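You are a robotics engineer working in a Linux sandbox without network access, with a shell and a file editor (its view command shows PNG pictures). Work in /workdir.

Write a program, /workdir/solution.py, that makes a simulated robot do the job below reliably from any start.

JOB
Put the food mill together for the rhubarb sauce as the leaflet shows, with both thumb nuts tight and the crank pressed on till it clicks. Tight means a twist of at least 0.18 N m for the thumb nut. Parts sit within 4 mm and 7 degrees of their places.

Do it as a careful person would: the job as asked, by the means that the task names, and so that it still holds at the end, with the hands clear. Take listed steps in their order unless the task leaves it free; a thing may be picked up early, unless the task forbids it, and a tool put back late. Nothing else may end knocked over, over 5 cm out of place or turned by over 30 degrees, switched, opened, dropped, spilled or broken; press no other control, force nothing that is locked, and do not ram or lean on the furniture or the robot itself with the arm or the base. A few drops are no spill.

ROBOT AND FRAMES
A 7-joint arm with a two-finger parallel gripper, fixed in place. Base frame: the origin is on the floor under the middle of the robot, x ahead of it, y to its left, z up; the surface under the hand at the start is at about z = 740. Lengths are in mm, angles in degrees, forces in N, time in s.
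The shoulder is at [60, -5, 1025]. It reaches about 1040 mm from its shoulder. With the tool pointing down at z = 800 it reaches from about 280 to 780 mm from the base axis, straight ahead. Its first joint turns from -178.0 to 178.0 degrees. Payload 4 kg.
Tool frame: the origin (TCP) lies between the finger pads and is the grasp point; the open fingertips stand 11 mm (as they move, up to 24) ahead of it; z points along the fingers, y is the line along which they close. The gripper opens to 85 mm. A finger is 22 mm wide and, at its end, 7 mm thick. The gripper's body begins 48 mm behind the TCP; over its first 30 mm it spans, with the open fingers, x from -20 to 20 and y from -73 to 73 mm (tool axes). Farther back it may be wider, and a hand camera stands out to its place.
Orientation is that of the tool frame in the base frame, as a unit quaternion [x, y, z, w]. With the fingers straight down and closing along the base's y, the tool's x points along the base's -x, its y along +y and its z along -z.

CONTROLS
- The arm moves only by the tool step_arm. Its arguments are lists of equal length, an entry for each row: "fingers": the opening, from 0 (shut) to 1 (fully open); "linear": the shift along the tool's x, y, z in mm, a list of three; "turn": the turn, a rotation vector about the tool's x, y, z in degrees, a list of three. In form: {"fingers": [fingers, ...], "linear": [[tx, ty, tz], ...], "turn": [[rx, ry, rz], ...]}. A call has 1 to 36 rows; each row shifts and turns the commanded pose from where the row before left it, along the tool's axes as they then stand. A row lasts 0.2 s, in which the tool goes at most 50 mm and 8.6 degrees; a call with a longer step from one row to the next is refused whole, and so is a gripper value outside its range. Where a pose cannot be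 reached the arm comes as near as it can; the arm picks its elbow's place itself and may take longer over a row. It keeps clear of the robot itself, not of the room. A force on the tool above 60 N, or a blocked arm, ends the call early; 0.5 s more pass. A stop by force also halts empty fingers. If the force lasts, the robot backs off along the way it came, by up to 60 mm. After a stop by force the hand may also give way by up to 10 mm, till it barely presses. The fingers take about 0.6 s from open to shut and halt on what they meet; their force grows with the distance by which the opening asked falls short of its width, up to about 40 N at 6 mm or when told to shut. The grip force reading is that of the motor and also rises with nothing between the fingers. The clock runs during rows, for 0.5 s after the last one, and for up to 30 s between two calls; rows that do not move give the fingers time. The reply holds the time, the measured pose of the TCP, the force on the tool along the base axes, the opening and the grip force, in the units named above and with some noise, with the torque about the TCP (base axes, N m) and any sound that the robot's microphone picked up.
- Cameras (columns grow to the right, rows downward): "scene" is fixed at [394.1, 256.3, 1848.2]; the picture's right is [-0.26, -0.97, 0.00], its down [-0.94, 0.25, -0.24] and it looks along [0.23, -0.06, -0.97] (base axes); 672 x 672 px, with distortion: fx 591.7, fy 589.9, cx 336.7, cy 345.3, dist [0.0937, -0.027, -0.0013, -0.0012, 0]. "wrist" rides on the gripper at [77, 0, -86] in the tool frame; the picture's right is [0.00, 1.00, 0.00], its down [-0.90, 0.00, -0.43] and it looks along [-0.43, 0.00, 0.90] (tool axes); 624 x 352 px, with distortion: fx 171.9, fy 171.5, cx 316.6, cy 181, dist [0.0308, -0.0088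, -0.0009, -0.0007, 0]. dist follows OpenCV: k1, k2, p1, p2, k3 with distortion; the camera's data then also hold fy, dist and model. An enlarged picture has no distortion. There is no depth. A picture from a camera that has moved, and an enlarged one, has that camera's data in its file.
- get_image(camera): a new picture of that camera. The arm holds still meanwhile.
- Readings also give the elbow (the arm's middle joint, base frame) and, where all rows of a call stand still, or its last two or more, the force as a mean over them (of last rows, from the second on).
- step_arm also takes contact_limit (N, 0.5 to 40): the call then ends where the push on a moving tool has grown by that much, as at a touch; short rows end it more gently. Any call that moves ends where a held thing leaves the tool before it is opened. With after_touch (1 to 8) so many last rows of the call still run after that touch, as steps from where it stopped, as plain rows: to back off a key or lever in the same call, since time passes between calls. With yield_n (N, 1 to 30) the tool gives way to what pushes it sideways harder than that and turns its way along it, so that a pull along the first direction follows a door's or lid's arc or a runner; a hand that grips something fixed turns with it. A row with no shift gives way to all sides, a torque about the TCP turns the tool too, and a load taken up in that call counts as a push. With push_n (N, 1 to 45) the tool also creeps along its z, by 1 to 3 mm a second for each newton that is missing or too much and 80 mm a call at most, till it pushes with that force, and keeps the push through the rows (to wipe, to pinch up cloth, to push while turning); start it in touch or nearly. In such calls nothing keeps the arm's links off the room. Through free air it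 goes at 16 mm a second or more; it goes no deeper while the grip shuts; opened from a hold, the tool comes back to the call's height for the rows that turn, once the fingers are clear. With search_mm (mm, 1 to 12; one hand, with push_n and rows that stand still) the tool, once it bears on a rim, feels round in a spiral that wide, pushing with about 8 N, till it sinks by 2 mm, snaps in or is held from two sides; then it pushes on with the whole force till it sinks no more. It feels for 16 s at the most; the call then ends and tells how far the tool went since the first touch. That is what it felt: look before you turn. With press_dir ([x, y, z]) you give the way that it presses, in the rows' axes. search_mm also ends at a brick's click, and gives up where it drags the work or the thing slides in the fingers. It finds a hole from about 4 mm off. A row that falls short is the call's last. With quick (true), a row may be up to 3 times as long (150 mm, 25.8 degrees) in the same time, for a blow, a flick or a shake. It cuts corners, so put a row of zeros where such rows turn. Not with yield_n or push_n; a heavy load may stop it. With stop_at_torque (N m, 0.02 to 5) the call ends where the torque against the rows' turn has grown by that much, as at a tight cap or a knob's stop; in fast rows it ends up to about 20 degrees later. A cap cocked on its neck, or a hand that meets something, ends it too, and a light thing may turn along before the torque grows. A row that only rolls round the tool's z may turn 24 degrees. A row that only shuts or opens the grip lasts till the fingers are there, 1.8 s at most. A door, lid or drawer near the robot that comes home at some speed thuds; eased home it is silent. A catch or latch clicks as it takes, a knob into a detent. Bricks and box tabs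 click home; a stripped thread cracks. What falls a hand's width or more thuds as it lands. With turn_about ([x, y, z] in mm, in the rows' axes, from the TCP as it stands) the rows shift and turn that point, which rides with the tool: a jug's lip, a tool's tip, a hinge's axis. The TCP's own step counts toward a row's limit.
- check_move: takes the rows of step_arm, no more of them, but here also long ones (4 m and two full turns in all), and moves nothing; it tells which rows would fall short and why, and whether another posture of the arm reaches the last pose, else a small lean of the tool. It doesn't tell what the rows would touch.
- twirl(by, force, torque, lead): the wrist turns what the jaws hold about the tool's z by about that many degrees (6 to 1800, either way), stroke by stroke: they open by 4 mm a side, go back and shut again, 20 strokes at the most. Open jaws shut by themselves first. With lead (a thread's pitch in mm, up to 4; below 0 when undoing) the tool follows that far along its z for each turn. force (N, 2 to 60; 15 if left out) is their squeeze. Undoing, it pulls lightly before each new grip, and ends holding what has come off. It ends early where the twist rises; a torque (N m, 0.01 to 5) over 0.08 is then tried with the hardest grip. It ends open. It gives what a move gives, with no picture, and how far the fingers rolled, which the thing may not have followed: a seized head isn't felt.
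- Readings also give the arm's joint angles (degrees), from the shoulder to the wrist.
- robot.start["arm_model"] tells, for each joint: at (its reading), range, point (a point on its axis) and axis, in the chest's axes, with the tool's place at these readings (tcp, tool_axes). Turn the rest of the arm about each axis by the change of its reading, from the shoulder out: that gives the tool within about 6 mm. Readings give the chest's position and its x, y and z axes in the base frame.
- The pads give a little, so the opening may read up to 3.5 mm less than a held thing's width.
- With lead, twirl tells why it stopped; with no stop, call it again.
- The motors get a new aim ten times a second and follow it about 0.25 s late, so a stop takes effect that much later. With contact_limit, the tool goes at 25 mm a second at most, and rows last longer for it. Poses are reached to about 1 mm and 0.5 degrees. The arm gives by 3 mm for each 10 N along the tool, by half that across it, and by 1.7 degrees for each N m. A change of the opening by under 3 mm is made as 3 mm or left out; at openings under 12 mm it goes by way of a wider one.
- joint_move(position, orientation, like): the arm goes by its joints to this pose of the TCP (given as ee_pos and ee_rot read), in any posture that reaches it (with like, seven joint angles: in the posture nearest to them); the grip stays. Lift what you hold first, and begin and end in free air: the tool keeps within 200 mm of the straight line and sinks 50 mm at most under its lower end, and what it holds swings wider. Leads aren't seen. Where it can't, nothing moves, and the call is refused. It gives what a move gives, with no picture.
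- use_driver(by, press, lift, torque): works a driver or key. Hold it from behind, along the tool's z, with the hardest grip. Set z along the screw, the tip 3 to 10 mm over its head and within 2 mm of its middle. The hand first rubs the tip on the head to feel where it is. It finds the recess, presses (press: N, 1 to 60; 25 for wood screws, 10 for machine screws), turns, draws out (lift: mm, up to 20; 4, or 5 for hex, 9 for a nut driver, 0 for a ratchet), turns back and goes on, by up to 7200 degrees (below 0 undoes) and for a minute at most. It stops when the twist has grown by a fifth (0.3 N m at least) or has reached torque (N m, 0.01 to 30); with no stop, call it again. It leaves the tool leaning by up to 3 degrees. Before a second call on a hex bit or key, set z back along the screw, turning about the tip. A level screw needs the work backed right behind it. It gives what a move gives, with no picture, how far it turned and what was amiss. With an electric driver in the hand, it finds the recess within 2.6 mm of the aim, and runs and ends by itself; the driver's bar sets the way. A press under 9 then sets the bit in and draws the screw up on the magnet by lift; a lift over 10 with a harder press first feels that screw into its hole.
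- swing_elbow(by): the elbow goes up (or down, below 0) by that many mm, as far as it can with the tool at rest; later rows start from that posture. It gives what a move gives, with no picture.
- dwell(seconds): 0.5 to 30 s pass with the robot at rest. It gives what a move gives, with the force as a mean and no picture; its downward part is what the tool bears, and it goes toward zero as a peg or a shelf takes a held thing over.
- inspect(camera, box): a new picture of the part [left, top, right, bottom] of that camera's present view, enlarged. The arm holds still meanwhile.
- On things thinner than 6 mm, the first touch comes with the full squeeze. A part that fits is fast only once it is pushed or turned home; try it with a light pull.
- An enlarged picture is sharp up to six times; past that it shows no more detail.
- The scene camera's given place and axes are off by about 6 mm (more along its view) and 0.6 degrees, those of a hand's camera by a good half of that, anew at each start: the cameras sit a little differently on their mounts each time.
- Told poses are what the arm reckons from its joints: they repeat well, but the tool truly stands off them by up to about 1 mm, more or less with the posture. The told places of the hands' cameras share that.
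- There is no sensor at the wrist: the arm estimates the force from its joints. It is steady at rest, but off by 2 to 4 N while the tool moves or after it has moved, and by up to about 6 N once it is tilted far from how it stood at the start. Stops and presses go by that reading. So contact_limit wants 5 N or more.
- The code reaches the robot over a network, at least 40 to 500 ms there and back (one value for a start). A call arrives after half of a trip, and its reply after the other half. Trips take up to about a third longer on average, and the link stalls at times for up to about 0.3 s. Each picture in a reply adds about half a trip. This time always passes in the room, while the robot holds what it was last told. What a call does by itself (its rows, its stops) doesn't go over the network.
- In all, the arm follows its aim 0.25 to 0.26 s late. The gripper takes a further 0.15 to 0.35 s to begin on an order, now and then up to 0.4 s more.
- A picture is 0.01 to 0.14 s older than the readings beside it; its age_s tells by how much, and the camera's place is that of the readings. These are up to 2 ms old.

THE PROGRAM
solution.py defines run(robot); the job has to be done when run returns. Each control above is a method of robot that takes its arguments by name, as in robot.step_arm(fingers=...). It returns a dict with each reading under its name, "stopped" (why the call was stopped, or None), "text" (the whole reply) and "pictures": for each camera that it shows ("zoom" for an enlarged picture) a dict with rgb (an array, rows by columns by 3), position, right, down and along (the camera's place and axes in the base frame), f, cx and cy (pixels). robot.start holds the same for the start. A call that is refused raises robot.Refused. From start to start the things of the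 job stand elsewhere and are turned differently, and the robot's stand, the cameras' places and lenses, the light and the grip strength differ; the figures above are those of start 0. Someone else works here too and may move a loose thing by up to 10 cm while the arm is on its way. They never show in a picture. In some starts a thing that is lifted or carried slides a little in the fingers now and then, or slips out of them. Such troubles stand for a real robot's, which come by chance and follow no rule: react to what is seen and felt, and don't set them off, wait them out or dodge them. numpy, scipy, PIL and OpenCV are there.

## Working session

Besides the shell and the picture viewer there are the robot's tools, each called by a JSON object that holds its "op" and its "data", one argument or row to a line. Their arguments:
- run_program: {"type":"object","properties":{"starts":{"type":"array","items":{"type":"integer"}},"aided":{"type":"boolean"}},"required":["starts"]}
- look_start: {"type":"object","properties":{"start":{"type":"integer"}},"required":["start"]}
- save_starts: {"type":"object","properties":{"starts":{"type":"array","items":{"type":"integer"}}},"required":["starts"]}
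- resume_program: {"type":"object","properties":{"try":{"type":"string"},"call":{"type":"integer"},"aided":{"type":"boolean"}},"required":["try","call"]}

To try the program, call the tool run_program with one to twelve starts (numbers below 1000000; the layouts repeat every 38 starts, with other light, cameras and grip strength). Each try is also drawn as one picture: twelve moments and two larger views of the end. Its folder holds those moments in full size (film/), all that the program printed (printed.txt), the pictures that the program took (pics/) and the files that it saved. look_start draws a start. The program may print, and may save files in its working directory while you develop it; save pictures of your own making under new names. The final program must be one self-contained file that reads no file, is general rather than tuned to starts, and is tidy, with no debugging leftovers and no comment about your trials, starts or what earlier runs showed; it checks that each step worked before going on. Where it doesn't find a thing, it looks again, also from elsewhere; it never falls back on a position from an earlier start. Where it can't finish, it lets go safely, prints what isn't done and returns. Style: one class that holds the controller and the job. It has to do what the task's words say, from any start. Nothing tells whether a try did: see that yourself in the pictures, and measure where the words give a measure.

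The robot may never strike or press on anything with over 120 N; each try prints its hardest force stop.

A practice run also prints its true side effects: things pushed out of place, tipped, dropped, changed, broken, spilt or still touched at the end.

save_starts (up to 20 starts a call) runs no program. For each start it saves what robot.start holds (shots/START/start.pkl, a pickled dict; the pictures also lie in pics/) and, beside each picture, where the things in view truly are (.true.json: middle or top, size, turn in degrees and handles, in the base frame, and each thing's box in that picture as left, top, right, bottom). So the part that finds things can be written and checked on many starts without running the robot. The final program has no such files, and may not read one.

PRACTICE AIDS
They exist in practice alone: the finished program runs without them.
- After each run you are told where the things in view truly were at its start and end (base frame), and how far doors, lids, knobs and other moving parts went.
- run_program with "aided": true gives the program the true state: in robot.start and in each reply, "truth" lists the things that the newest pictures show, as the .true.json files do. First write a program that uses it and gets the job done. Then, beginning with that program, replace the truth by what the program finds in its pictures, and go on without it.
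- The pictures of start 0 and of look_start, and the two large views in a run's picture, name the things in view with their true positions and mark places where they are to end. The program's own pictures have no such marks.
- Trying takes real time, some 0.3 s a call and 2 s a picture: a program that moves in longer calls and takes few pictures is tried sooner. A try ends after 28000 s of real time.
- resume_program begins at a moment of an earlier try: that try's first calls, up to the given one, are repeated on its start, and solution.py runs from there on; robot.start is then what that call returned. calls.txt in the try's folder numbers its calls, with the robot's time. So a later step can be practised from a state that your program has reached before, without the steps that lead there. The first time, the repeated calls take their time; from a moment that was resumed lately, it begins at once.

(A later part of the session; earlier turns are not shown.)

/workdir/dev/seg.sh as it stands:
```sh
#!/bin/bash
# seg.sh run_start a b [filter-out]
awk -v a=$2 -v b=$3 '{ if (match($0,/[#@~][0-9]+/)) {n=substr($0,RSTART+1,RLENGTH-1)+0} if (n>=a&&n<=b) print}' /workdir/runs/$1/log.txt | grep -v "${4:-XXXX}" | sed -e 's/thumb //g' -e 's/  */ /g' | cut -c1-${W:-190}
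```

```bash
cd /workdir && cat src/a_head.py src/b_shape.py src/c_parts.py
```

```text
"""Puts the food mill together.  Lengths are in mm, angles in degrees, poses are 4 x 4 matrices."""
import functools
import itertools
from types import SimpleNamespace as Record

import cv2
import numpy as np
from numpy.lib.stride_tricks import sliding_window_view
from scipy.optimize import least_squares
from scipy.spatial import cKDTree
from scipy.spatial.transform import Rotation

X, Y, Z = np.eye(3)
TABLE, BOARD = 740.0, 748.0


# ---------------------------------------------------------------- poses

def unit(v):
    return v / np.maximum(np.linalg.norm(v, axis=-1, keepdims=True), 1e-12)


def norm(v):
    return float(np.linalg.norm(v))


def pose(at=(0, 0, 0), turn=(0, 0, 0)):
    """The pose with this origin and this rotation vector."""
    T = np.eye(4)
    T[:3, :3] = cv2.Rodrigues(np.radians(np.asarray(turn, float)))[0]
    T[:3, 3] = at
    return T


def spin(angle, axis=Z):
    return pose(turn=angle * axis)


def frame(at, y, z):
    """The pose with this z axis whose y axis is nearest to y."""
    z = unit(np.asarray(z, float))
    x = unit(np.cross(y, z))
    T = pose(at)
    T[:3, :3] = np.c_[x, np.cross(z, x), z]
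    return T


def inv(T):
    out = np.eye(4)
    out[:3, :3] = T[:3, :3].T
    out[:3, 3] = -T[:3, 3] @ T[:3, :3]
    return out


def apply(T, points):
    return np.asarray(points, float) @ T[:3, :3].T + T[:3, 3]


def shifted(T, by):
    out = T.copy()
    out[:3, 3] += by
    return out


def rotvec(T):
    return Rotation.from_matrix(T[:3, :3]).as_rotvec(degrees=True)


def angle_between(a, b):
    return float(np.degrees(np.arccos(np.clip(unit(a) @ unit(b), -1, 1))))


def tilt_of(T):
    return angle_between(T[:3, 2], Z)


def bearing(v):
    return float(np.degrees(np.arctan2(v[1], v[0])))


def heading(angle):
    a = np.radians(angle)
    return np.stack([np.cos(a), np.sin(a), 0 * a], -1)


def wrap(angle, period=360):
    return (angle + period / 2) % period - period / 2


def with_axis(T, axis):
    """T turned about its origin by the least angle that lays its z along axis."""
    out = pose(turn=unit(np.cross(T[:3, 2], axis)) * angle_between(T[:3, 2], axis)) @ T
    out[:3, 3] = T[:3, 3]
    return out


def levelled(T, z):
    """T stood upright at the height z."""
    return pose([*T[:2, 3], z], bearing(T[:3, 0]) * Z)


def between(A, B, s):
    T = A @ pose(turn=s * rotvec(inv(A) @ B))
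    T[:3, 3] = A[:3, 3] + s * (B[:3, 3] - A[:3, 3])
    return T


# ---------------------------------------------------------------- the arm

SHOULDER = np.array([60.0, 0.0, 1025.0])
UPPER_ARM, FOREARM, HAND_LENGTH = 420.8, 314.4, 309.5
FULL_REACH = 729.0


def tool_at(q):
    """The tool's pose at these joint angles, for an arm without sideways offsets."""
    return (pose(SHOULDER, q[0] * Z) @ spin(q[1], Y) @ pose(UPPER_ARM * Z, -q[2] * Z) @ spin(q[3], Y)
            @ pose(FOREARM * Z, -q[4] * Z) @ spin(q[5], Y) @ pose(HAND_LENGTH * Z, (180 - q[6]) * Z))


def wrist_of(T):
    return T[:3, 3] - HAND_LENGTH * T[:3, 2]


def posture(T):
    """Joint angles with the elbow up that reach T well inside the joints' ranges, or None."""
    span = wrist_of(T) - SHOULDER
    d = norm(span)
    if not 275 < d < FULL_REACH or norm(span[:2]) < 190:
        return None
    u = span / d
    side = unit(np.cross(Z, u))
    along = (UPPER_ARM ** 2 - FOREARM ** 2 + d * d) / (2 * d)
    for swivel in np.radians([0, 22, -22]):
        out = np.cos(swivel) * np.cross(u, side) + np.sin(swivel) * side
        upper = along * u + np.sqrt(UPPER_ARM ** 2 - along ** 2) * out
        sign = 1 if upper[:2] @ u[:2] > 0 else -1
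        q1, q2 = bearing(sign * upper), sign * angle_between(upper, Z)
        A = spin(q1) @ spin(q2, Y)
        fore = (span - upper) @ A[:3, :3]
        q3, q4 = -bearing(fore), angle_between(fore, Z)
        A = inv(A @ spin(-q3) @ spin(q4, Y)) @ T
        q5, q6 = -bearing(A[:3, 2]), tilt_of(A)
        q7 = wrap(180 - bearing((inv(spin(-q5) @ spin(q6, Y)) @ A)[:3, 0]))
        if abs(q5) < 140 and 16 < q6 < 112 and abs(q7) < 165:
            return np.array([q1, q2, q3, q4, q5, q6, q7])
    return None


# ---------------------------------------------------------------- solids

def solid(cones=(), boxes=(), edges=(), cloud=(), skin=()):
    """cones and boxes hide what is behind them; edges are points with their tangents and, on a wire,
    its signed radius; cloud samples the surface; skin is points of round walls (axis x, y, radius, z, slope)."""
    return Record(cones=np.reshape(cones, (-1, 6)), boxes=np.reshape(boxes, (-1, 3, 4)),
                  edges=np.reshape(edges, (-1, 7)), cloud=np.reshape(cloud, (-1, 3)),
                  skin=np.reshape(skin, (-1, 5)))


def union(*solids):
    return solid(**{key: np.concatenate([vars(s)[key] for s in solids]) for key in vars(solids[0])})


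def spread(length, step):
    n = max(1, int(round(length / step)))
    return (np.arange(n) + 0.5) / n


def ring(r, z, at=(0, 0), wire=0):
    a = 360 * spread(2 * np.pi * r, 1.2 + r / 25)
    return solid(edges=np.c_[r * heading(a) + [*at, z], heading(a + 90), 0 * a + wire])


def line(p, q):
    p, q = np.array(p, float), np.array(q, float)
    s = spread(norm(q - p), 1.3 + norm(q - p) / 90)[:, None]
    return solid(edges=np.c_[p + s * (q - p), 0 * s + unit(q - p), 0 * s])


def lathe(profile, rings=(), at=(0, 0), grain=3.5):
    """A solid of revolution; its (radius, z) profile runs up the outside; rings are its sharp corners."""
    pieces = [ring(*profile[i], at) for i in rings]
    for (r0, z0), (r1, z1) in zip(profile, profile[1:]):
        length = np.hypot(r1 - r0, z1 - z0)
        pieces.append(solid(cones=[*at, r0, z0, r1, z1]))
        if z1 > z0:
            pieces.append(solid(skin=[[*at, r0 + s * (r1 - r0), z0 + s * (z1 - z0), (r1 - r0) / (z1 - z0)]
                                      for s in spread(length, 1.3 + length / 40)]))
        for s in np.linspace(0, 1, int(length / grain) + 1, endpoint=False):
            r = r0 + s * (r1 - r0)
            pieces.append(solid(cloud=r * heading(360 * spread(2 * np.pi * r, grain)) + [*at, z0 + s * (z1 - z0)]))
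    return union(*pieces)


def block(low, high, T=np.eye(4), edges=True, grain=3.5):
    low, high = np.minimum(low, high), np.maximum(low, high)
    T, half = T @ pose((low + high) / 2), (high - low) / 2
    grid = np.stack(np.meshgrid(*[np.linspace(-1, 1, int(2 * h / grain) + 2) for h in half]), -1).reshape(-1, 3)
    pieces = [solid(boxes=inv(T)[:3] / half[:, None], cloud=apply(T, grid[np.abs(grid).max(1) == 1] * half))]
    for axis, a, b in itertools.product(range(3 if edges else 0), (-1, 1), (-1, 1)):
        pieces.append(line(*apply(T, [np.roll([end, a, b], axis) * half for end in (-1, 1)])))
    return union(*pieces)


def hidden(shape, points, eye):
    """Which of the points the shape hides from the eye, all in the shape's frame."""
    ray, near, far = unit(eye - points), 0.9, np.linalg.norm(eye - points, axis=1, keepdims=True)
    out = np.zeros(len(points), bool)
    with np.errstate(all="ignore"):
        if len(shape.cones):
            cx, cy, r0, z0, r1, z1 = shape.cones.T
            px, py, pz = points[:, :1] - cx, points[:, 1:2] - cy, points[:, 2:] - z0
            dx, dy, dz = ray[:, :1], ray[:, 1:2], ray[:, 2:]
            rise = np.where(z1 == z0, 0.01, z1 - z0)
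            k = (r1 - r0) / rise
            r = r0 + k * pz
            a, b = dx * dx + dy * dy - (k * dz) ** 2, px * dx + py * dy - r * k * dz
            root = np.sqrt(b * b - a * (px * px + py * py - r * r))
            for t in ((root - b) / a, (-root - b) / a):
                out |= ((t > near) & (t < far) & (np.abs((pz + t * dz) / rise - 0.5) <= 0.5)).any(1)
        if len(shape.boxes):
            p = np.einsum("bij,nj->inb", shape.boxes[..., :3], points) + shape.boxes[..., 3].T[:, None]
            d = np.einsum("bij,nj->inb", shape.boxes[..., :3], ray)
            enter, leave = (-p / d - 1 / np.abs(d)).max(0), (-p / d + 1 / np.abs(d)).min(0)
            out |= ((leave > enter + 0.3) & (leave > near) & (enter < far)).any(1)
    return out


def contours(shape, T, eye, others=()):
    """Points and tangents of the edges and the outline that the eye sees, in the shape's frame."""
    e = apply(inv(T), eye)
    cx, cy, r, z, k = shape.skin.T
    cos = (r + k * (e[2] - z)) / np.maximum(np.hypot(e[0] - cx, e[1] - cy), 1e-6)
    points, tangents, wire = np.split(shape.edges, [3, 6], axis=1)
    found = [np.c_[points + wire * unit(np.cross(tangents, e - points)), tangents]]
    for side in (-1, 1):
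        out = heading(np.degrees(np.arctan2(e[1] - cy, e[0] - cx) + side * np.arccos(np.clip(cos, -1, 1))))
        rim = np.c_[np.c_[cx, cy, z] + (r[:, None] + 0.03) * out, unit(k[:, None] * out + Z)]
        found.append(rim[np.abs(cos) < 0.97])
    found = np.concatenate(found)
    foreshortening = np.linalg.norm(np.cross(found[:, 3:], unit(e - found[:, :3])), axis=1)
    found = found[foreshortening > 0.9 * (np.arange(len(found)) * 0.618 % 1) + 0.05]
    found = found[~hidden(shape, found[:, :3], e)]
    for other, place in others:
        found = found[~hidden(other, apply(inv(place) @ T, found[:, :3]), apply(inv(place), eye))]
    return found[:, :3], found[:, 3:]


def box_gap(boxes, points):
    """The least distance from the boxes to the points; below 0 if a point is inside."""
    if not len(points):
        return np.inf
    boxes = boxes.astype(points.dtype)
    half = 1 / np.linalg.norm(boxes[..., :3], axis=2, keepdims=True)
    out = (np.abs(boxes[..., :3] @ points.T + boxes[..., 3:]) - 1) * half
    return float((np.sqrt(np.square(np.maximum(out, 0)).sum(1)) + np.minimum(out.max(1), 0)).min())


# ---------------------------------------------------------------- the hand and the parts

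SOCKETS = 70 * heading(np.array([90, 210, 330]))
STUDS = 74 * heading(np.array([0, 180]))
HOLDERS = np.array([[x, -100, 8] for x in (-110, -60, -10)])
SIEVE_HOLES = np.concatenate([r * heading(np.linspace(0, 360, int(np.pi * r / 2), endpoint=False)) + 3 * Z
                              for r in range(13, 38, 4)])


def fingertip(opening):
    """How far the fingertips stand ahead of the TCP."""
    return np.sqrt(57.15 ** 2 - (opening / 2 - 5.4) ** 2) - 32.9


@functools.cache
def hand(opening):
    """The gripper, without the box of its camera, in the tool's frame."""
    def link(a, b, width, thickness, side):
        a, b = np.array([0, side * a[0], a[1]]), np.array([0, side * b[0], b[1]])
        return block([-width, -thickness, -4], [width, thickness, norm(b - a) + 5], frame(a, Y, b - a), False, 60)

    tip, y = fingertip(opening), opening / 2
    knuckle = (56 + 0.16 * y, -66 - 0.55 * y)
    pieces = [block([-11, s * y, tip - 38], [11, s * (y + 7), tip], edges=False, grain=60) for s in (-1, 1)]
    for s in (-1, 1):
        pieces += [link((y + 5, tip - 12), (y + 9, tip - 38), 8, 5, s),
                   link((y + 8, tip - 44), (y + 25, tip - 51), 14, 6.5, s),
                   link((12.7, -77), (y + 7.5, tip - 46), 19, 6, s),
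                   link(knuckle, (y + 25, tip - 51), 14, 6.5, s), link((30, -84), knuckle, 10, 8, s)]
    body = [([-20, -30, -80], [20, 30, -48]), ([-42, -44, -300], [42, 44, -70]),
            ([-60, -22, -132], [-38, 22, -85]), ([40, -47, -165], [85, 47, -133])]
    return union(*pieces, *[block(*corners, edges=False, grain=60) for corners in body])


PADS = pose(14 * Z)
CAMERA_BOX = block([40, -26, -122], [100, 26, -74], edges=False, grain=60)
WIDE_BERTH = lathe([(45, TABLE), (45, TABLE + 100), (0, TABLE + 100)], grain=10).cloud


def board(*extras):
    edges = [line([-140, s * 135, 8], [140, s * 135, 8]) for s in (-1, 1)]
    edges += [line([s * 155, -120, 8], [s * 155, 120, 8]) for s in (-1, 1)]
    return union(block([-155, -135, 4], [155, 135, 8], edges=False, grain=4.5), *edges, *extras)


def leaflet():
    face = pose(8 * Z, 30 * Y)
    rules = [[[0, y, 0], [0, y, 266]] for y in (-209, -202, -101, 0, 101, 202, 209)]
    rules += [[[0, -202, z], [0, 202, z]] for z in (0, 92.5, 180, 266, 297)]
    return union(block([1, -210, 0], [4, 210, 297], face, False, 9), *[line(*apply(face, ends)) for ends in rules])


def blade(start):
    angles, rise = start + np.linspace(0, 100, 9), np.linspace(3.7, 19.8, 9)[:, None] * Z
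    outer, inner = 38 * heading(angles) + rise, 11 * heading(angles) + rise
    pieces = [line(p, q) for p, q in zip([inner[0], *outer], [*outer, inner[-1]])]
    for p, q in zip(outer, outer[1:]):
        T = frame((p + q) / 2, q - p, np.cross((p + q) * [1, 1, 0], q - p))
        pieces.append(block([-27, -3, -2.8], [-0.5, 3, -1.5], T, edges=False))
    return union(*pieces)


def dot(size):
    return cv2.getStructuringElement(cv2.MORPH_ELLIPSE, (size, size))


def log_colours(rgb):
    return np.moveaxis(np.log(cv2.GaussianBlur(rgb, (0, 0), 0.8).astype(np.float32) + 6), 2, 0)


def goldness(rgb, gaps=15):
    """Brass against wood and board, with the gaps between a spring's coils closed."""
    r, g, b = log_colours(rgb)
    gold = np.clip(np.minimum(g - b - 0.15, 2.3 * g - 1.3 * r - b), 0.25, 0.6) - 0.25
    return 3 * cv2.morphologyEx(gold, cv2.MORPH_CLOSE, dot(gaps))


def kind(name, shape, period=0, tint=None, blur=0.7, proof=0.58):
    """period is the turn about z after which the part looks the same, 0 for a round one; proof is the share
    of its contour that has to lie within blur of an edge for the part to count as seen."""
    middle = (shape.cloud.min(0) + shape.cloud.max(0)) / 2 * (1 if name == "crank" else Z)
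    return Record(name=name, shape=shape, period=period, tint=tint, blur=blur, proof=proof, middle=middle,
                  radius=np.linalg.norm(shape.cloud - middle, axis=1).max())


STAND = kind("stand", union(
    lathe([(86, 0), (86, 9), (84.5, 10), (35.5, 10), (35.5, 14), (32.5, 13.5), (32.3, 10), (0, 10)], (1, 4, 5)),
    *[lathe([(11.8, 10), (11.8, 29.2), (9, 30), (7.2, 28.3), (7.2, 10)], (1, 3), at[:2]) for at in SOCKETS]), 120)
BOWL = kind("bowl", lathe([(0, 0), (29, 0), (29, 6.5), (46.3, 19), (52, 44.8), (50, 46), (48.1, 45), (42.8, 20),
                           (25, 4.6), (0, 4.6)], (1, 4, 6)))
LEG = kind("leg", lathe([(0, 0), (5.2, 0), (7, 1.8), (7, 83.2), (5.2, 85), (0, 85)], (1, 2, 3, 4)))
PAN = kind("pan", union(
    lathe([(37, 0), (46, 0), (46, 7.5), (45.3, 8.5), (64.8, 53), (63.3, 54), (42.5, 8), (42, 4), (37, 3.2), (37, 0)],
          (8,)),
    ring(64.3, 54, wire=1.4), ring(64.3, 54, wire=-1.4),
    *[lathe([(11.9, 0), (11.9, 15), (0, 15.8)], (1,), at[:2]) for at in SOCKETS],
    *[block([s * 64, -10.9, 49.3], [s * 84, 10.9, 57]) for s in (-1, 1)],
    *[lathe([(3, 57), (3, 70.8), (1.8, 72), (0, 72)], (2,), at[:2]) for at in STUDS]), 360)
DISC = kind("sieve disc", lathe([(0, 0), (41, 0), (41, 2.9), (6, 3), (6, 21.4), (4.4, 23), (0, 23)], (2, 4, 5)))
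PADDLE = kind("paddle", union(
    lathe([(0, 0), (11, 0), (11, 27.4), (6, 28), (6, 89.4), (4.5, 91), (0, 91)], (1, 2, 3, 4, 5)),
    blade(0), blade(180)), 180)
SPRING = kind("spring", union(lathe([(0, 0.6), (9, 0.6), (9, 21.4), (0, 21.4)]),
                              *[ring(7.8, z, wire=w) for z in (1.4, 20.6) for w in (-1.3, 1.3)]),
              tint=goldness, blur=1, proof=0.46)
BRIDGE = kind("bridge", union(block([-84, -11, 0], [84, 11, 6.8]),
                              ring(6.7, 6.8), *[ring(3.55, 6.8, at[:2]) for at in STUDS]), 180)
NUT = kind("thumb nut", lathe([(3.3, 15), (3.3, 0), (7.5, 0), (7.5, 5), (12.6, 5.3), (12.6, 14.5), (3.3, 15)],
                              (0, 1, 2, 4, 5)), blur=0.9, proof=0.7)
CRANK = kind("crank", union(
    lathe([(6.2, 12), (6.2, 1.5), (7.7, 0), (10.9, 0.3), (10.9, 17), (10, 18), (0, 18)], (1, 3, 4)),
    block([9, -6, 0], [51.6, 6, 4.5]),
    lathe([(5.8, 4.5), (7.6, 11.5), (10.8, 19.4), (10.7, 27.8), (9.4, 31.1), (5, 33), (0, 33)], (0, 4), (44, 0))), 360)
PARTS_BOARD = kind("parts board", board(
    *[lathe([(6, 8), (6, 19), (0, 20)], (1,), at) for at in ((-85, 70), (-105, -15))],
    *[block([100, y - 4, 8], [140, y + 4, 16], edges=False) for y in (-50, 50)]), 360, blur=1.5)
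PAN_BOARD = kind("pan board", board(
    *[lathe([(11.6, 8), (11.6, 22), (8, 22)], (1,), at[:2]) for at in HOLDERS]), 360, blur=1.5)
LEAFLET = kind("leaflet", leaflet(), 360, blur=2.5)

INVENTORY = [(PAN, 1), (BOWL, 1), (DISC, 1), (BRIDGE, 1), (PADDLE, 1), (LEG, 3), (CRANK, 1), (SPRING, 1), (NUT, 2)]


def step(kind, base, at, clear, entry, yaws=range(0, 360, 15)):
    """A part goes to the point at of the part base.  From clear above that it is free of the mill;
    at entry above it the close fit begins."""
    return Record(kind=kind, base=base, at=at, clear=clear, entry=entry, yaws=yaws)


STEPS = [step(BOWL, STAND, 12 * Z, 12, 3),
         *[step(LEG, STAND, at + 12 * Z, 18, 18) for at in SOCKETS],
         step(PAN, STAND, 85 * Z, 12, 12, (0, 120, 240)),
         step(DISC, PAN, 4 * Z, 50, 6),
         step(PADDLE, DISC, 3 * Z, 48, 20, (0, 180)),
         step(SPRING, PADDLE, 28 * Z, 63, 63),
         step(BRIDGE, PAN, 57 * Z, 41, 41, (0, 180)),
         *[step(NUT, PAN, at + 71 * Z, 4, 1) for at in STUDS],
         step(CRANK, PADDLE, 80 * Z, 11, 11, (0, 180))]
THREAD_PITCH, THREAD_TURNS = 1.0, 6
ACROSS_FLATS = 24.25  # the widest opening at which a thumb nut sits firm in the fingers
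ASKEW = 18  # a thumb nut that is tilted more is stood up before it is fitted
SHORT_STROKE = 45  # strokes up to this angle are made with the hardest grip
SEATED, TIGHT = 0.1, 0.3  # N m; the job asks for 0.18
```

```bash
cd /workdir && cat src/d_vision.py src/e_grips.py
```

```text
# ---------------------------------------------------------------- fitting shapes to pictures

def project(view, points):
    p = apply(inv(view.T), points)
    return view.f * p[..., :2] / np.maximum(p[..., 2:], 1.0) + view.centre


def rays(view, pixels):
    xy = (np.asarray(pixels, float) - view.centre) / view.f
    return unit(np.concatenate([xy, np.ones_like(xy[..., :1])], -1)) @ view.T[:3, :3].T


def on_level(view, pixels, z):
    ray = rays(view, pixels)
    return view.T[:3, 3] + ray * (z - view.T[2, 3]) / np.minimum(ray[..., 2:], -1e-3)


def in_picture(view, pixels, margin=3):
    return ((pixels >= margin) & (pixels < np.array(view.rgb.shape[1::-1]) - margin - 1)).all(-1)


def pixel_size(view, point):
    return max(apply(inv(view.T), point)[2], 20.0) / view.f


def sample(image, pixels):
    return cv2.remap(image, pixels.astype(np.float32), None, cv2.INTER_LINEAR)


def edge_field(rgb, tint=None, blur=0.8):
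    """For each pixel the edge's strength times the cosine and the sine of twice its direction."""
    layers = tint(rgb) if tint else np.log(rgb.astype(np.float32) + 25)
    layers = cv2.GaussianBlur(layers, (0, 0), blur)
    gx, gy = (np.atleast_3d(cv2.Scharr(layers, -1, *d, scale=1 / 32)) for d in ((1, 0), (0, 1)))
    field = np.dstack([(gx * gx - gy * gy).sum(2), (2 * gx * gy).sum(2)])
    return field / np.sqrt(np.linalg.norm(field, axis=2, keepdims=True) + 1e-12)


def edge_response(field, twice):
    """The strength of the edges that run in the direction whose double angle is given."""
    size = np.hypot(field[..., 0], field[..., 1]) + 1e-9
    agreement = np.maximum((field[..., 0] * np.cos(twice) + field[..., 1] * np.sin(twice)) / size, 0)
    return size * agreement ** 3


def outline_in(view, shape, T, others=()):
    """The shape's visible contour: its points, their pixels and the normals in the picture."""
    points, tangents = contours(shape, T, view.T[:3, 3], others)
    pixels = project(view, apply(T, points))
    along = unit(project(view, apply(T, points + 0.1 * tangents)) - pixels)
    return points, pixels, along[:, ::-1] * [1, -1]


def match_edges(view, kind, T, reach):
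    """Pairs the contour with edges up to reach away: points, normals of the edges' planes of sight,
    and for each point how well an edge right at it bears it out."""
    points, pixels, normals = outline_in(view, kind.shape, T, view.others)
    keep = in_picture(view, pixels)
    points, pixels, normals = points[keep], pixels[keep], normals[keep]
    if len(points) < 6:
        return np.zeros((0, 3)), np.zeros((0, 3)), np.zeros(0), np.zeros(0)
    if kind.tint not in view.fields:
        view.fields[kind.tint] = edge_field(view.rgb, kind.tint)
    span = max(reach / pixel_size(view, apply(T, points.mean(0))), 1.6)
    step = 0.5 if span < 6 else 1.0
    offsets = np.arange(-np.ceil(span + 1), np.ceil(span + 1) + 0.01, step)
    along = normals[:, ::-1] * [1, -1]
    across = pixels[:, None] + offsets[:, None] * normals[:, None]
    field = sum(sample(view.fields[kind.tint], across + s * along[:, None]) for s in (-1.5, 0, 1.5)) / 3
    strength = edge_response(field, 2 * np.arctan2(normals[:, 1:], normals[:, :1]))
    left, middle, right = strength[:, :-2], strength[:, 1:-1], strength[:, 2:]
    peak = (middle >= left) & (middle > right)
    merit = peak * middle / (middle + 0.08) * np.exp(-1.5 * (offsets[1:-1] / span) ** 2)
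    best = np.arange(len(points)), merit.argmax(1)
    bend = np.minimum(left[best] - 2 * middle[best] + right[best], -1e-6)
    offset = offsets[1:-1][best[1]] + step * np.clip((left[best] - right[best]) / (2 * bend), -0.5, 0.5)
    weight = peak[best] * middle[best] ** 2 / (middle[best] ** 2 + 0.022 ** 2)
    hit = pixels + offset[:, None] * normals
    planes = unit(np.cross(rays(view, hit), rays(view, hit + along)))
    return points, planes, weight, weight * np.exp(-(offset / span) ** 4)


def fit(kind, T, views, slack=(20,) * 6, reaches=(3, 2, 1.2, 0.8), prior=None, axes=None):
    """Moves the pose T till the shape's contour lies on the views' edges.  slack tells how far it
    may stray from prior, along and about the frame axes.  Gives the pose and the share that fits."""
    prior = T if prior is None else prior
    axes = pose(apply(prior, kind.middle)) if axes is None else axes
    stiffness = 1 / np.square(np.r_[slack, np.repeat([v.doubt for v in views], 3)])
    state = np.zeros(len(stiffness))
    D = inv(axes) @ T @ inv(prior) @ axes
    state[:6] = np.r_[D[:3, 3], rotvec(D)]
    shifts = state[6:].reshape(-1, 3)
    for reach in reaches:
        pairs = [match_edges(v, kind, shifted(T, s), reach) for v, s in zip(views, shifts)]
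        for width in (reach, 0.6 * reach, 0.4 * reach, 0.4 * reach):
            A, b = np.diag(stiffness), -stiffness * state
            for i, (points, planes, weight, _) in enumerate(pairs):
                points = apply(T, points)
                error = ((points + shifts[i] - views[i].T[:3, 3]) * planes).sum(1)
                J = np.zeros((len(points), len(state)))
                J[:, :3] = planes @ axes[:3, :3]
                J[:, 3:6] = np.radians(np.cross(points - apply(axes, state[:3]), planes) @ axes[:3, :3])
                J[:, 6 + 3 * i:9 + 3 * i] = planes
                w = weight / (1 + (error / width) ** 2) ** 2 / 0.4 ** 2
                A += J.T @ (J * w[:, None])
                b -= J.T @ (w * error)
            state += np.linalg.solve(A, b)
            T = axes @ pose(state[:3], state[3:6]) @ inv(axes) @ prior
    support = np.concatenate([match_edges(v, kind, shifted(T, s), kind.blur)[3] for v, s in zip(views, shifts)])
    return T, float(support.sum() / max(len(support), 25))


def best_fit(fits):
    return max(fits, key=lambda pair: pair[1])


def favouring_first(fits, margin):
    return max(fits, key=lambda pair: pair[1] + margin * (pair is fits[0]))


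def distinct(kind, fits, count, apart=(3, 10)):
    """The best of the (pose, share) pairs, leaving out those that repeat a better one."""
    kept = []
    for T, share in sorted(fits, key=lambda pair: -pair[1]):
        if len(kept) < count and all(max(np.divide(mismatch(kind, T, other), apart)) > 1 for other, _ in kept):
            kept.append((T, share))
    return kept


def mismatch(kind, A, B):
    """The distance and the angle between two poses of a part, its symmetry allowed for."""
    D = inv(B) @ A
    tilt = min(tilt_of(D), 180 - tilt_of(D)) if kind is LEG or kind is SPRING else tilt_of(D)
    twist = wrap(bearing(with_axis(D, Z)[:3, 0]), kind.period) if kind.period else 0
    return norm(apply(D, kind.middle) - kind.middle), float(np.hypot(tilt, twist))


def shrunk(view, image, scale):
    """A smaller copy of the view with this image, and maps of its edges in twelve directions."""
    image = cv2.resize(image, None, fx=scale, fy=scale, interpolation=cv2.INTER_AREA)
    field = edge_field(image, np.float32 if image.ndim == 2 else None)
    maps = (edge_response(field, np.float32(np.pi * k / 6)) for k in range(12))
    maps = [cv2.GaussianBlur(cv2.dilate(np.uint8(255 * m / (m + 0.05)), np.ones((3, 3))), (0, 0), 0.9) for m in maps]
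    return Record(T=view.T, f=view.f * scale, centre=(view.centre + 0.5) * scale - 0.5, rgb=image, maps=np.array(maps))


def stencil(view, kind, T, count):
    """Up to count points of the contour: where they are, their pixels and the edge map that each belongs in."""
    points, pixels, normals = (a[::len(a) // count + 1] for a in outline_in(view, kind.shape, T))
    return apply(T, points), pixels, np.round(np.arctan2(normals[:, 1], normals[:, 0]) * 12 / np.pi).astype(int) % 12


def slide(kind, view, poses, n):
    """Slides the contour in each pose by up to n pixels over the edge maps; gives the best (pose, score) of each."""
    windows = sliding_window_view(np.pad(view.maps, ((0, 0), (n, n), (n, n))), (2 * n + 1,) * 2, (1, 2))
    trials = []
    for T in poses:
        _, pixels, bins = stencil(view, kind, T, 160)
        keep = in_picture(view, pixels, 0)
        u, v = np.round(pixels[keep]).astype(int).T
        score = windows[bins[keep], v, u].sum(0, dtype=np.uint16)
        row, column = np.unravel_index(score.argmax(), score.shape)
        point = apply(T, kind.middle)
        middle = on_level(view, project(view, point) + [column - n, row - n], point[2])
        trials.append((shifted(T, middle - point), score.max() / 255 / (len(pixels) + 8)))
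    return trials


def recognise(kind, view, point, turns, window):
    """Tries the part in each of the turns within window of the point; gives the best (pose, share) pairs."""
    grain = 0.35 + kind.radius / 110
    small = shrunk(view, kind.tint(view.rgb) if kind.tint else view.rgb, pixel_size(view, point) / grain)
    trials = slide(kind, small, [shifted(turn @ pose(-kind.middle), point) for turn in turns], int(window / grain))
    slack = (5, 5, 2) + ((8, 8, 8) if max(map(tilt_of, turns)) > 1 else (0.3, 0.3, 8))
    best = sorted(trials, key=lambda pair: -pair[1])[:80]
    return distinct(kind, [fit(kind, T, [view], slack) for T, _ in distinct(kind, best, 10)], 5)


def sight_disc(view, point, window):
    """The (pose, share) of the sieve disc in the view of a camera whose own place is not yet well known."""
    ray = unit(point - view.T[:3, 3])
    guesses = [T for depth in (-11, 0, 11)
               for T, _ in recognise(DISC, view, point + depth * ray, rest_turns(DISC), window)[:2]]
    return best_fit(fit(DISC, T, [view], (10, 10, 10, 8, 8, 1), (5, 3, 2, 1.2, 0.8)) for T in guesses)


def sieve_holes(view, T):
    """The pixels of the sieve's holes in a view, and where they lie on the disc if its pose is T."""
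    per_mm = 1 / pixel_size(view, T[:3, 3])
    grey = np.log(view.rgb.astype(np.float32).mean(2) + 15)
    depth = cv2.morphologyEx(grey, cv2.MORPH_BLACKHAT, np.ones((int(3.6 * per_mm) | 1,) * 2))
    dark = depth > np.maximum(0.25, 0.55 * cv2.dilate(depth, np.ones((int(3 * per_mm) | 1,) * 2)))
    _, _, stats, pixels = cv2.connectedComponentsWithStats(dark.astype(np.uint8))
    local = Record(T=inv(T) @ view.T, f=view.f, centre=view.centre)
    area = stats[:, 4] / (np.pi * (1.2 * per_mm) ** 2 * unit(local.T[:3, 3])[2])
    places = on_level(local, pixels, 3)[:, :2]
    keep = (area > 0.4) & (area < 1.5) & (np.linalg.norm(places, axis=1) < 40)
    return pixels[keep], places[keep]


def calibrate(views, T):
    """A correction for each camera's mount, from views of the sieve disc near T and the pose that each shows."""
    sightings, T = [], with_axis(T, np.median([P[:3, 2] for _, P in views], axis=0))
    for view, P in sorted(views, key=lambda pair: -len(sieve_holes(*pair)[0])):
        P = fit(DISC, pose(P[:3, 3], rotvec(T)), [view], (5, 5, 10, 1, 1, 0.01))[0]
        pixels, places = sieve_holes(view, P)
        if len(places) < 100:
            continue
        trials = [places - shift for shift in itertools.product(np.arange(-3, 3.1, 0.25), repeat=2)]
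        places = max(trials, key=lambda p: np.cos((np.linalg.norm(p, axis=1) - 13) * np.pi / 2).sum())
        tree = cKDTree(places)
        yaws = np.arange(0, 360, 0.5) if not sightings else sightings[0].yaw + np.arange(-3, 3, 0.25)
        yaw = max(yaws, key=lambda a: np.exp(-tree.query(apply(spin(a), SIEVE_HOLES)[:, :2])[0] ** 2).sum())
        holes = expected = apply(spin(yaw), SIEVE_HOLES)[:, :2]
        for limit in (1.5, 1.0, 0.5, 0.3):
            miss, index = tree.query(expected)
            near = miss < limit
            if near.sum() < 0.7 * len(places):
                break
            expected = cv2.perspectiveTransform(holes[None], cv2.findHomography(holes[near], places[index[near]])[0])[0]
        else:
            sightings.append(Record(view=view, yaw=yaw, holes=SIEVE_HOLES[near], pixels=pixels[index[near]]))
    if sum(s.view.camera == "wrist" for s in sightings) < 4:
        return None

    def unpack(x):
        disc, wrist, scene = (pose(*part) for part in x[:18].reshape(3, 2, 3))
        return T @ spin(sightings[0].yaw) @ disc, {"wrist": wrist, "scene": scene}

    def underside(x):
        return apply(unpack(x)[0], DISC.shape.cloud)[:, 2].min()

    def errors(x, *levels):
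        disc, mounts = unpack(x)
        out = [x[6:18] / np.repeat([4, 0.4, 7, 0.6], 3), x[18:] / 0.25, (underside(x) - np.array(levels)) / 0.5]
        for s, shift in zip(sightings, x[18:].reshape(-1, 3)):
            eye = Record(T=s.view.T @ mounts[s.view.camera], f=s.view.f, centre=s.view.centre)
            out.append(((project(eye, apply(disc, s.holes) + shift) - s.pixels) / 0.4).ravel())
        return np.concatenate(out)

    rough = least_squares(errors, np.zeros(18 + 3 * len(sightings))).x
    rests_on = [level for level in (TABLE, BOARD) if abs(underside(rough) - level) < 3.5]
    result = least_squares(errors, rough, args=rests_on)
    return unpack(result.x)[1] if np.abs(result.x[18:]).max() < 1.2 and result.fun.std() < 2 else None


# ---------------------------------------------------------------- how parts rest and how they are held

def leanings(most, step):
    """Turns that spread the z axis evenly up to most from the upright."""
    return [spin(tilt, heading(a)) for tilt in np.arange(0, most + 1, step)
            for a in 360 * spread(360 * np.sin(np.radians(tilt)), step)]


def rest_turns(kind):
    """The ways in which a part may lie on the table, on a board or across a board's edge."""
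    if kind is CRANK:
        return [spin(yaw) @ spin(pitch - 17 * (roll == 180), Y) @ spin(roll, X) for yaw in range(0, 360, 8)
                for pitch in (-10, 0, 10) for roll in (0, -20, 20, -60, 60, -80, 80, -100, 100, 180)]
    if kind is PADDLE:
        return [lean @ spin(yaw) for lean in leanings(36, 6) for yaw in range(0, 180, 12)]
    if kind is NUT:
        return leanings(180, 12)
    if kind is SPRING:
        return leanings(90, 10)
    if kind is LEG:
        return [pose()] + [spin(90, heading(a)) for a in range(0, 180, 4)]
    if kind is DISC or kind is BOWL:
        return leanings(16, 4)
    if kind is PAN:
        return [lean @ spin(yaw) for lean in leanings(10, 5) for yaw in range(0, 360, 3)]
    if kind is BRIDGE:
        return [spin(yaw) @ spin(pitch, Y) @ spin(roll, X) for yaw in range(0, 180, 2)
                for pitch in (-6, -3, 0, 3, 6) for roll in (-15, 0, 15)]
    return [spin(yaw) for yaw in range(0, kind.period, 2)]


def all_turns(kind):
    """Every way in which a part may have come to lie after a fall."""
    return [lean @ spin(yaw) for lean in leanings(180, 14 if kind.period else 7)
            for yaw in range(0, kind.period or 1, 18)]


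def side_turns(kind):
    """Pairs of turns that lay a part on either side with its top toward -x, the best pair first.  An upside-down
    crank can only be tipped that way, with room for a finger under it, and rolls the rest."""
    if kind is CRANK:
        return [[pose(room * Z, -90 * s * Z) @ spin(s * roll, X) for s in (1, -1)]
                for room, roll in ((0, 80), (13, 112), (13, 126))]
    return [[spin(-90, Y) @ spin(roll) for roll in (90, 270)]] if kind.radius < 45 else []


def like_poses(kind, T):
    """T and, for a part whose two ends are alike, T turned over."""
    over = T @ pose(kind.middle, 180 * X) @ pose(-kind.middle)
    return [T, over] if kind.name in ("leg", "spring", "bridge") else [T]


def on_table(thing):
    return apply(thing.T, thing.kind.middle)[2] < TABLE + 80


def resting(kind, spot, turn):
    """The pose in which the part, so turned, has its middle over the spot and its foot at the turn's height."""
    T = turn @ pose(-kind.middle)
    return shifted(T, spot + (turn[2, 3] - apply(T, kind.shape.cloud)[:, 2].min()) * Z)


def grip(at, width, azimuth, pitch, bite, cost=0.0, wall=0.0, aside=0.0):
    """A hold on the point at of a part, the fingertips going bite beyond it.  The fingers close across
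    azimuth; the tool is pitched about that line and, on a sloping wall, laid along it.  Moving the pads
    aside lets a leaning hand bite deeper."""
    G = spin(azimuth) @ spin(180 + wall, X) @ spin(pitch, Y) @ pose([aside, 0, bite - fingertip(width)])
    return Record(G=shifted(G, at), width=width, pitch=pitch, bite=bite, cost=cost + 0.5 * abs(pitch))


def rim_grips(kind, most_pitch):
    radius, z, wall, width, bite = (48.1, 36, 12.2, 4, 11) if kind is BOWL else (59.3, 43.5, 24, 3, 14)
    return [grip(radius * heading(a) + z * Z, width + abs(pitch) // 30 * 3, a - side * 90, pitch, bite, abs(pitch),
                 -side * wall) for a in range(0, 360, 5) if kind is BOWL or 30 <= a % 180 <= 150
            for side in (1, -1) for pitch in range(-most_pitch, most_pitch + 1, 10)]


def stem_grips(at, width, bites, most_pitch, azimuths=range(0, 360, 10)):
    return [grip(at, width, a, pitch, bite, 6 * rank) for a in azimuths
            for pitch in range(-most_pitch, most_pitch + 1, 5) for rank, bite in enumerate(bites)]


def bridge_grips(most_pitch, bites, walls):
    return [grip(3.4 * Z, 22, a, pitch, bite, 2.5 * (7 - bite) + 6 * abs(wall), wall) for a in (0, 180)
            for pitch in range(-most_pitch, most_pitch + 1, 5) for bite in bites for wall in walls]


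def fitting_grips(kind):
    """The holds with which a part can go into the mill."""
    if kind is BOWL or kind is PAN:
        return rim_grips(kind, 20)
    if kind is BRIDGE:
        return bridge_grips(25, (7, 5, 1.8), (0, -3, 3, -7, 7))
    if kind is CRANK:
        return stem_grips(10 * Z, 22, (7, 4), 25, [a + b for a in (0, 180) for b in (0, -20, 20, -40, 40)])
    height, width, bites, pitch = {"leg": (72, 14, (12, 6), 50), "sieve disc": (14, 12, (9, 7, 5), 25),
                                   "paddle": (78, 12, (12,), 30), "spring": (13, 18, (8, 5), 25),
                                   "thumb nut": (10, 25, (6, 4, 2), 40)}[kind.name]
    return stem_grips(height * Z, width, bites, pitch)


def righting_grips(kind):
    """The holds with which a part can be stood up, or laid where it is easier to take."""
    if kind is CRANK:
        return [grip([44, 0, 24], 21.5, a, pitch, bite, (9 - bite) ** 2 + abs(aside), aside=aside)
                for a in range(0, 360, 10) for pitch in range(-180, 180, 5)
                for bite in (9, 7, 5, 3) for aside in (0, -4, 4)]
    if kind is NUT:
        by_corner = [grip(10 * Z, 25, a, side * pitch, 0, 20, aside=-side * aside) for a in range(0, 360, 10)
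                     for side in (1, -1) for pitch, aside in ((125, 7), (130, 6.4), (135, 5.8), (140, 5.2))]
        return stem_grips(10 * Z, 25, (5, 3, 1), 150) + by_corner
    if kind is BOWL or kind is PAN:
        return rim_grips(kind, 60)
    if kind is BRIDGE:
        return bridge_grips(50, (7, 5, 1.8, -1), range(-24, 25, 6))
    height, width, bites, pitch = {"spring": (14, 18, (6, 3, 0), 90), "leg": (65, 14, (5, 2, -1), 90),
                                   "paddle": (60, 12, (8, 4), 130), "sieve disc": (16, 12, (7, 5, 3), 60)}[kind.name]
    return stem_grips(height * Z, width, bites, pitch)


def nut_width(yaw):
    """The opening at which the fingers meet a thumb nut that is turned so far from its flats."""
    return 25.55 * np.cos(np.radians(22.5 - abs(wrap(yaw, 45))))


def twists_of(kind):
    """The angles through which the hand must be able to turn a part once it is in place."""
    return (0, 30, 60, 90) if kind is NUT else (0,)


def lean_cost(T):
    return np.degrees(np.arccos(np.clip(-T[2, 2], -1, 1))) ** 2 / 60
```

```bash
cd /workdir && cat dev/tail.py build.sh dev/lib.py dev/s.sh; ls dev runs/038_start121/v | head -120
```

```text
# ======== dev harness
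import pickle,time,os,sys
np.set_printoptions(suppress=True,precision=2,linewidth=200)
KINDS={k.name:k for k in (STAND,BOWL,LEG,PAN,DISC,PADDLE,SPRING,BRIDGE,NUT,CRANK,PARTS_BOARD,PAN_BOARD,LEAFLET)}
T0=time.time(); EXTRA=True
say=print
LOG=open('log.txt','w',buffering=1)
def print(*a):
    say(*a,file=LOG)
    if str(a[0]).startswith(('Setback','Not done','The food')): say(SPY[0].n,str(a[0])[:90])
def P6(T): return np.r_[T[:3,3],rotvec(T)]
SPY=[]
class Spy:
    def __init__(s,r): s.r=r; s.n=0; s.start=r.start; s.Refused=r.Refused; s.truth=[]; s.known=[]; s.see(r.start); SPY.append(s)
    def see(s,o):
        if not o.get('truth'): return
        s.truth=o['truth']
        for t in s.truth:
            if all(k['name']!=t['name'] or norm(np.subtract(k['centre'],t['centre']))>6 for k in s.known):
                if s.n and norm(np.subtract(t['centre'],s.pos))>75: print(f'  ~{s.n} truth new',t['name'],t['centre'],t['yaw'],t['tilt'])
                s.known.append(t)
    def __getattr__(s,name):
        def f(**k):
            fr=sys._getframe(1)
            while fr.f_code.co_name in('follow','glide'): fr=fr.f_back
            try: o=getattr(s.r,name)(**k)
            except s.Refused as e: print('  #REFUSED',name,e,np.round(k.get('like',0))); raise
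            s.n+=1; s.pos=o.get('ee_pos',vars(s).get('pos',[0,0,0]))
            if name=='inspect': s.see(o)
            elif 'ft_torque' in o: s.tq=vars(s).get('tq',[])[-20:]+[(name[0],o['ft_torque'][2],o['ee_rot'])]
            if name not in('inspect','dwell','get_image','check_move') or 'heard' in o['text']:
                ex=[l[:70] for l in o['text'].split('\n') if not l.startswith(('clock','ee_','contact_f','ft_t','width','gripper_f','joint','elbow','chest','mean f'))]
                print(f"  #{s.n} {fr.f_code.co_name} t{o.get('clock',0):.0f} p{o.get('ee_pos')} F{o.get('contact_force')} w{o.get('width')} g{o.get('gripper_force')} q{[round(a) for a in o.get('joint angles',[])]}".replace(', ',','),*[f'{a[:4]}={b}' for a,b in k.items() if not isinstance(b,list)],*ex)
            return o
        return f
_fit=fit
FITS=[]
def fit(kind,T,views,*a,**k):
    r=_fit(kind,T,views,*a,**k)
    if sys._getframe(1).f_code.co_name!='recognise': FITS.append((kind,T,views,r)); del FITS[:-30]
    return r
def draw(v,kind,T):
    im=v.rgb[:,:,::-1].copy(); _,px,_=outline_in(v,kind.shape,T,v.others)
    for u in px: cv2.circle(im,(int(u[0]*8),int(u[1]*8)),5,(0,255,0),-1,cv2.LINE_AA,3)
    return im
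def packed(v): return Record(**vars(v)|dict(fields={},rgb=cv2.imencode('.png',v.rgb)[1],others=[(solid(o.cones,o.boxes),P) for o,P in v.others]))
_calibrate=calibrate
def calibrate(views,T):
    pickle.dump(([(packed(v),P) for v,P in views],T),open(f'v/{SPY[0].n:04d}_cal.pkl','wb'))
    r=_calibrate(views,T); print('@ cal',r and {k:P6(v) for k,v in r.items()}); return r
class Dev(FoodMill):
    def __init__(s,robot,state=None):
        os.makedirs('v',exist_ok=True)
        if state: s.robot=Spy(robot); s.reply=robot.start; s.load_state('/workdir/runs/'+state)
        else: super().__init__(Spy(robot))
    def true(s,kind,T):
        tr=[t for t in s.robot.truth if t['name'].endswith(kind.name)]
        if not tr: return ''
        c=apply(T,kind.middle+(9*Y if kind is PAN else 0)); t=min(tr,key=lambda t:norm(c-t['centre']))
        return f" err {(c-t['centre']).round(1)} ttilt {t['tilt']} tyaw {t['yaw']:.0f}"
    def report(s,tag,last=False):
        if not FITS: return
        kind,T0_,views,(T,share)=FITS[-1] if last else max(FITS,key=lambda f:f[3][1])
        print(f'@{s.robot.n} {tag} {kind.name} share {share:.2f} at',apply(T,kind.middle).round(1),f'tilt {tilt_of(T):.1f} yaw {bearing(T[:3,0]):.1f} moved',np.round(mismatch(kind,T,FITS[0][1]),1),s.true(kind,T))
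        for i,v in enumerate(views[:2]): cv2.imwrite(f'v/{s.robot.n:04d}_{tag}_{kind.name.split()[-1]}{i}.jpg',draw(v,kind,T))
        pickle.dump((kind.name,FITS[0][1],T,s.tool,[packed(v) for v in views],s.robot.truth),open(f'v/{s.robot.n:04d}_{tag}.pkl','wb'))
    def save(s,tag):
        d={k:v for k,v in vars(s).items() if k not in('robot','things','held')}
        d['things']=[Record(**vars(t)|dict(kind=t.kind.name,views=[],step=[i for i,x in enumerate(STEPS) if x is getattr(t,'step',0)])) for t in s.things]; d['held']=[i for i,t in enumerate(s.things) if t is s.held]; d['refuted']=[]
        pickle.dump(d,open(f'state_{s.robot.n}.pkl','wb')); print(f'== {tag} call {s.robot.n} rt {time.time()-T0:.0f} cpu {time.process_time():.0f}')
    def load_state(s,f):
        d=pickle.load(open(f,'rb')); vars(s).update(d); s.shunned=[]; s.robot.n=int(f.split('_')[-1][:-4]); s.robot.pos=s.reply['ee_pos']
        for t in s.things: t.kind=KINDS[t.kind]; t.step=STEPS[t.step[0]] if t.step else None
        s.held=s.things[d['held'][0]] if d['held'] else None
    def do_step(s,step):
        s.save('begin %d %s'%([x is step for x in STEPS].index(True),step.kind.name)); super().do_step(step)
    def tiles(s,camera):
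        t=list(super().tiles(camera)); pickle.dump([packed(v) for v in t],open(f'v/{s.robot.n:04d}_tiles.pkl','wb')); return t
    def survey(s,*a):
        super().survey(*a); FITS.clear()
        print(f'@{s.robot.n} survey',*[f"{t.kind.name.split()[-1]} {t.merit:.2f} {apply(t.T,t.kind.middle)[:2].round().astype(int)} t{tilt_of(t.T):.0f};" for t in s.things if not t.fitted or t.kind is STAND])
    def rise(s):
        if sys._getframe(1).f_code.co_name=='take': s.report('pre',True); FITS.clear()
        super().rise()
    def stroke(s,nut,start,angle):
        s.robot.tq=[]
        r=super().stroke(nut,start,angle); tr=''; raw=' '.join(f"{t:.2f}" for n,t,q in s.robot.tq[-4:])
        if r>.1 and s.robot.truth:
            s.robot.inspect(camera='wrist',box=[200,100,420,300]); tr=[(t['centre'],t['yaw']) for t in s.robot.truth if 'bridge' in t['name'] or 'nut' in t['name'] and norm(nut.T[:3,3]-t['centre'])<30]
        print(f'@{s.robot.n} stroke {angle:.0f} total {nut.turned:.0f} took {r:.2f} lean {180-tilt_of(start):.0f}',tr,raw); return r
def _wrap(name,last):
    def f(s,*a,**k):
        FITS.clear()
        try: return getattr(FoodMill,name)(s,*a,**k)
        finally:
            s.report(name.split('_')[-1],last); FITS.clear()
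            if name=='see_hold' and s.held: print('   in hand vs plan',P6(pose(-14*Z)@s.in_hand@s.held.grip.G@pose(14*Z)),'pitch',s.held.grip.pitch,'bite',s.held.grip.bite,f'lean {180-tilt_of(s.tool):.0f}')
    setattr(Dev,name,f)
for _n,_l in (('measure',0),('see_hold',0),('check_mill',0),('stud_astray',0),('take',1)): _wrap(_n,_l)
def run(robot):
    if not RESUME: return Dev(robot).assemble()
    m=Dev(robot,RESUME[0])
    for st in STEPS[RESUME[1]:RESUME[2]]:
        if not m.persist(m.do_step,st): break
#!/bin/bash
# usage: build.sh [state first last]
cd /workdir; cat src/*.py dev/tail.py > solution.py
if [ -n "$1" ]; then echo "RESUME=('$1',$2,$3)" >> solution.py; else echo "RESUME=None" >> solution.py; fi
python -m py_compile solution.py
import glob,pickle,json,sys,time
for _f in sorted(glob.glob('/workdir/src/*.py')): exec(compile(open(_f).read(),_f,'exec'))
np.set_printoptions(suppress=True,precision=2,linewidth=200)
def tile(ims,cols,out,labels=None):
    h=max(i.shape[0] for i in ims);w=max(i.shape[1] for i in ims)
    o=np.zeros((h*((len(ims)+cols-1)//cols),w*cols,3),np.uint8)
    for k,i in enumerate(ims):
        i=np.ascontiguousarray(i[:,:,::-1])
        if labels: cv2.putText(i,str(labels[k]),(3,15),0,.5,(0,0,0),3);cv2.putText(i,str(labels[k]),(3,15),0,.5,(0,255,255),1)
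        o[h*(k//cols):h*(k//cols)+i.shape[0],w*(k%cols):w*(k%cols)+i.shape[1]]=i
    cv2.imwrite(out,o)
def mkview(pic,cam,mounts=None):
    T=pose(pic['position']); T[:3,:3]=np.c_[pic['right'],pic['down'],pic['along']]
    T=frame(T[:3,3],T[:3,1],T[:3,2])
    if mounts: T=T@mounts[cam]
    return Record(rgb=pic['rgb'],T=T,f=pic['f'],centre=np.array([pic['cx'],pic['cy']]),fields={},others=[],camera=cam,doubt=.3 if cam=='wrist' else 2)
def overlay(v,shape,T,sc=1,crop=None,others=None):
    im=cv2.resize(v.rgb,None,fx=sc,fy=sc,interpolation=cv2.INTER_CUBIC)
    _,px,_=outline_in(v,shape,T,v.others if others is None else others); px=(px+.5)*sc-.5
    for u in np.round(px).astype(int):
        if 0<=u[0]<im.shape[1]-1 and 0<=u[1]<im.shape[0]-1:
            im[u[1],u[0]]=(0,255,0)
            if sc>1.2: cv2.circle(im,(int(u[0]),int(u[1])),1,(0,255,0),-1)
    if crop and len(px):
        lo=np.maximum(px.min(0)-crop,0).astype(int);hi=np.maximum((px.max(0)+crop).astype(int),lo+5); im=im[lo[1]:hi[1],lo[0]:hi[0]]
    return im
KINDS={k.name:k for k in (STAND,BOWL,LEG,PAN,DISC,PADDLE,SPRING,BRIDGE,NUT,CRANK,PARTS_BOARD,PAN_BOARD,LEAFLET)}
def loadm(f):
    s=FoodMill.__new__(FoodMill); d=pickle.load(open('/workdir/runs/'+f,'rb')); vars(s).update(d)
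    for t in s.things: t.kind=KINDS[t.kind]
    s.held=s.things[d['held'][0]] if d['held'] else None
    return s
def survey_data(f):
    d=pickle.load(open(f,'rb')); tiles=[mkview(p|dict(rgb=cv2.imdecode(p['rgb'],1)),'scene') for p in d['tiles']]
    names={t['name'] for t in d['truth']}
    return tiles,d['truth']+[t for t in d['start']['truth'] if t['name'] not in names]
def unpack(v):
    return Record(**vars(v)|dict(rgb=cv2.imdecode(v.rgb,1),fields={}))
def loadfit(f):
    name,T0,T,tool,views,truth=pickle.load(open(f,'rb'))
    return KINDS[name],T0,T,tool,[unpack(v) for v in views],truth
#!/bin/bash
W=200 /workdir/dev/seg.sh $1 $2 $3 "swing${4:+\\|$4}" | sed -e 's/q\[[^]]*\]//' -e 's/ t[0-9]* p/ p/' -e 's/ g[0-9.]* */ /' -e 's/moved \[[^]]*\] //' -e 's/share //' -e 's/stopped in row \([0-9]*\): the force.*/STOP\1/' -e 's/in hand vs plan/ih/' | cut -c1-${W:-130}
dev:
aided.py
align.py
astray2.py
boardtest.py
collect.py
dims.py
dims2.py
dots.py
ed.py
exp1.py
exp2.py
exp3.py
exp4.py
exp_catch.py
exp_drop.py
exp_side.py
exp_stat.py
exp_tug.py
findtest.py
fuzz.py
fuzz2.py
helix.py
helix2.py
lib.py
m18.pkl
millcheck.py
nuthold.py
nutplans.py
nutset.py
nuttilt.py
o.png
panhold.py
plantest.py
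rz.py
s.sh
seg.sh
shares.py
slips.py
stat.py
stats.py
surveytest.py
t1.py
t2.py
t3.py
t4.py
t5.py
t6.py
t7.py
tail.py

runs/038_start121/v:
0669_measure.pkl
0669_measure_bridge0.jpg
0669_measure_bridge1.jpg
0669_measure_paddle0.jpg
0669_measure_paddle1.jpg
0676_measure.pkl
0676_measure_nut0.jpg
0676_measure_nut1.jpg
0682_pre.pkl
0682_pre_nut0.jpg
0684_hold.pkl
0684_hold_nut0.jpg
0690_mill.pkl
0690_mill_bridge0.jpg
0691_hold.pkl
0691_hold_nut0.jpg
tug_0a.pkl
tug_0b.pkl
tug_0c.pkl
tug_10a.pkl
tug_10b.pkl
tug_10c.pkl
tug_11a.pkl
tug_11b.pkl
tug_11c.pkl
tug_12a.pkl
tug_12b.pkl
tug_12c.pkl
tug_13a.pkl
tug_13b.pkl
tug_13c.pkl
tug_14a.pkl
tug_14b.pkl
tug_14c.pkl
tug_15a.pkl
tug_15b.pkl
tug_15c.pkl
tug_1a.pkl
tug_1b.pkl
tug_1c.pkl
tug_2a.pkl
tug_2b.pkl
tug_2c.pkl
tug_3a.pkl
tug_3b.pkl
tug_3c.pkl
tug_4a.pkl
tug_4b.pkl
tug_4c.pkl
tug_5a.pkl
tug_5b.pkl
tug_5c.pkl
tug_6a.pkl
tug_6b.pkl
tug_6c.pkl
tug_7a.pkl
tug_7b.pkl
tug_7c.pkl
tug_8a.pkl
tug_8b.pkl
tug_8c.pkl
tug_9a.pkl
tug_9b.pkl
tug_9c.pkl
```

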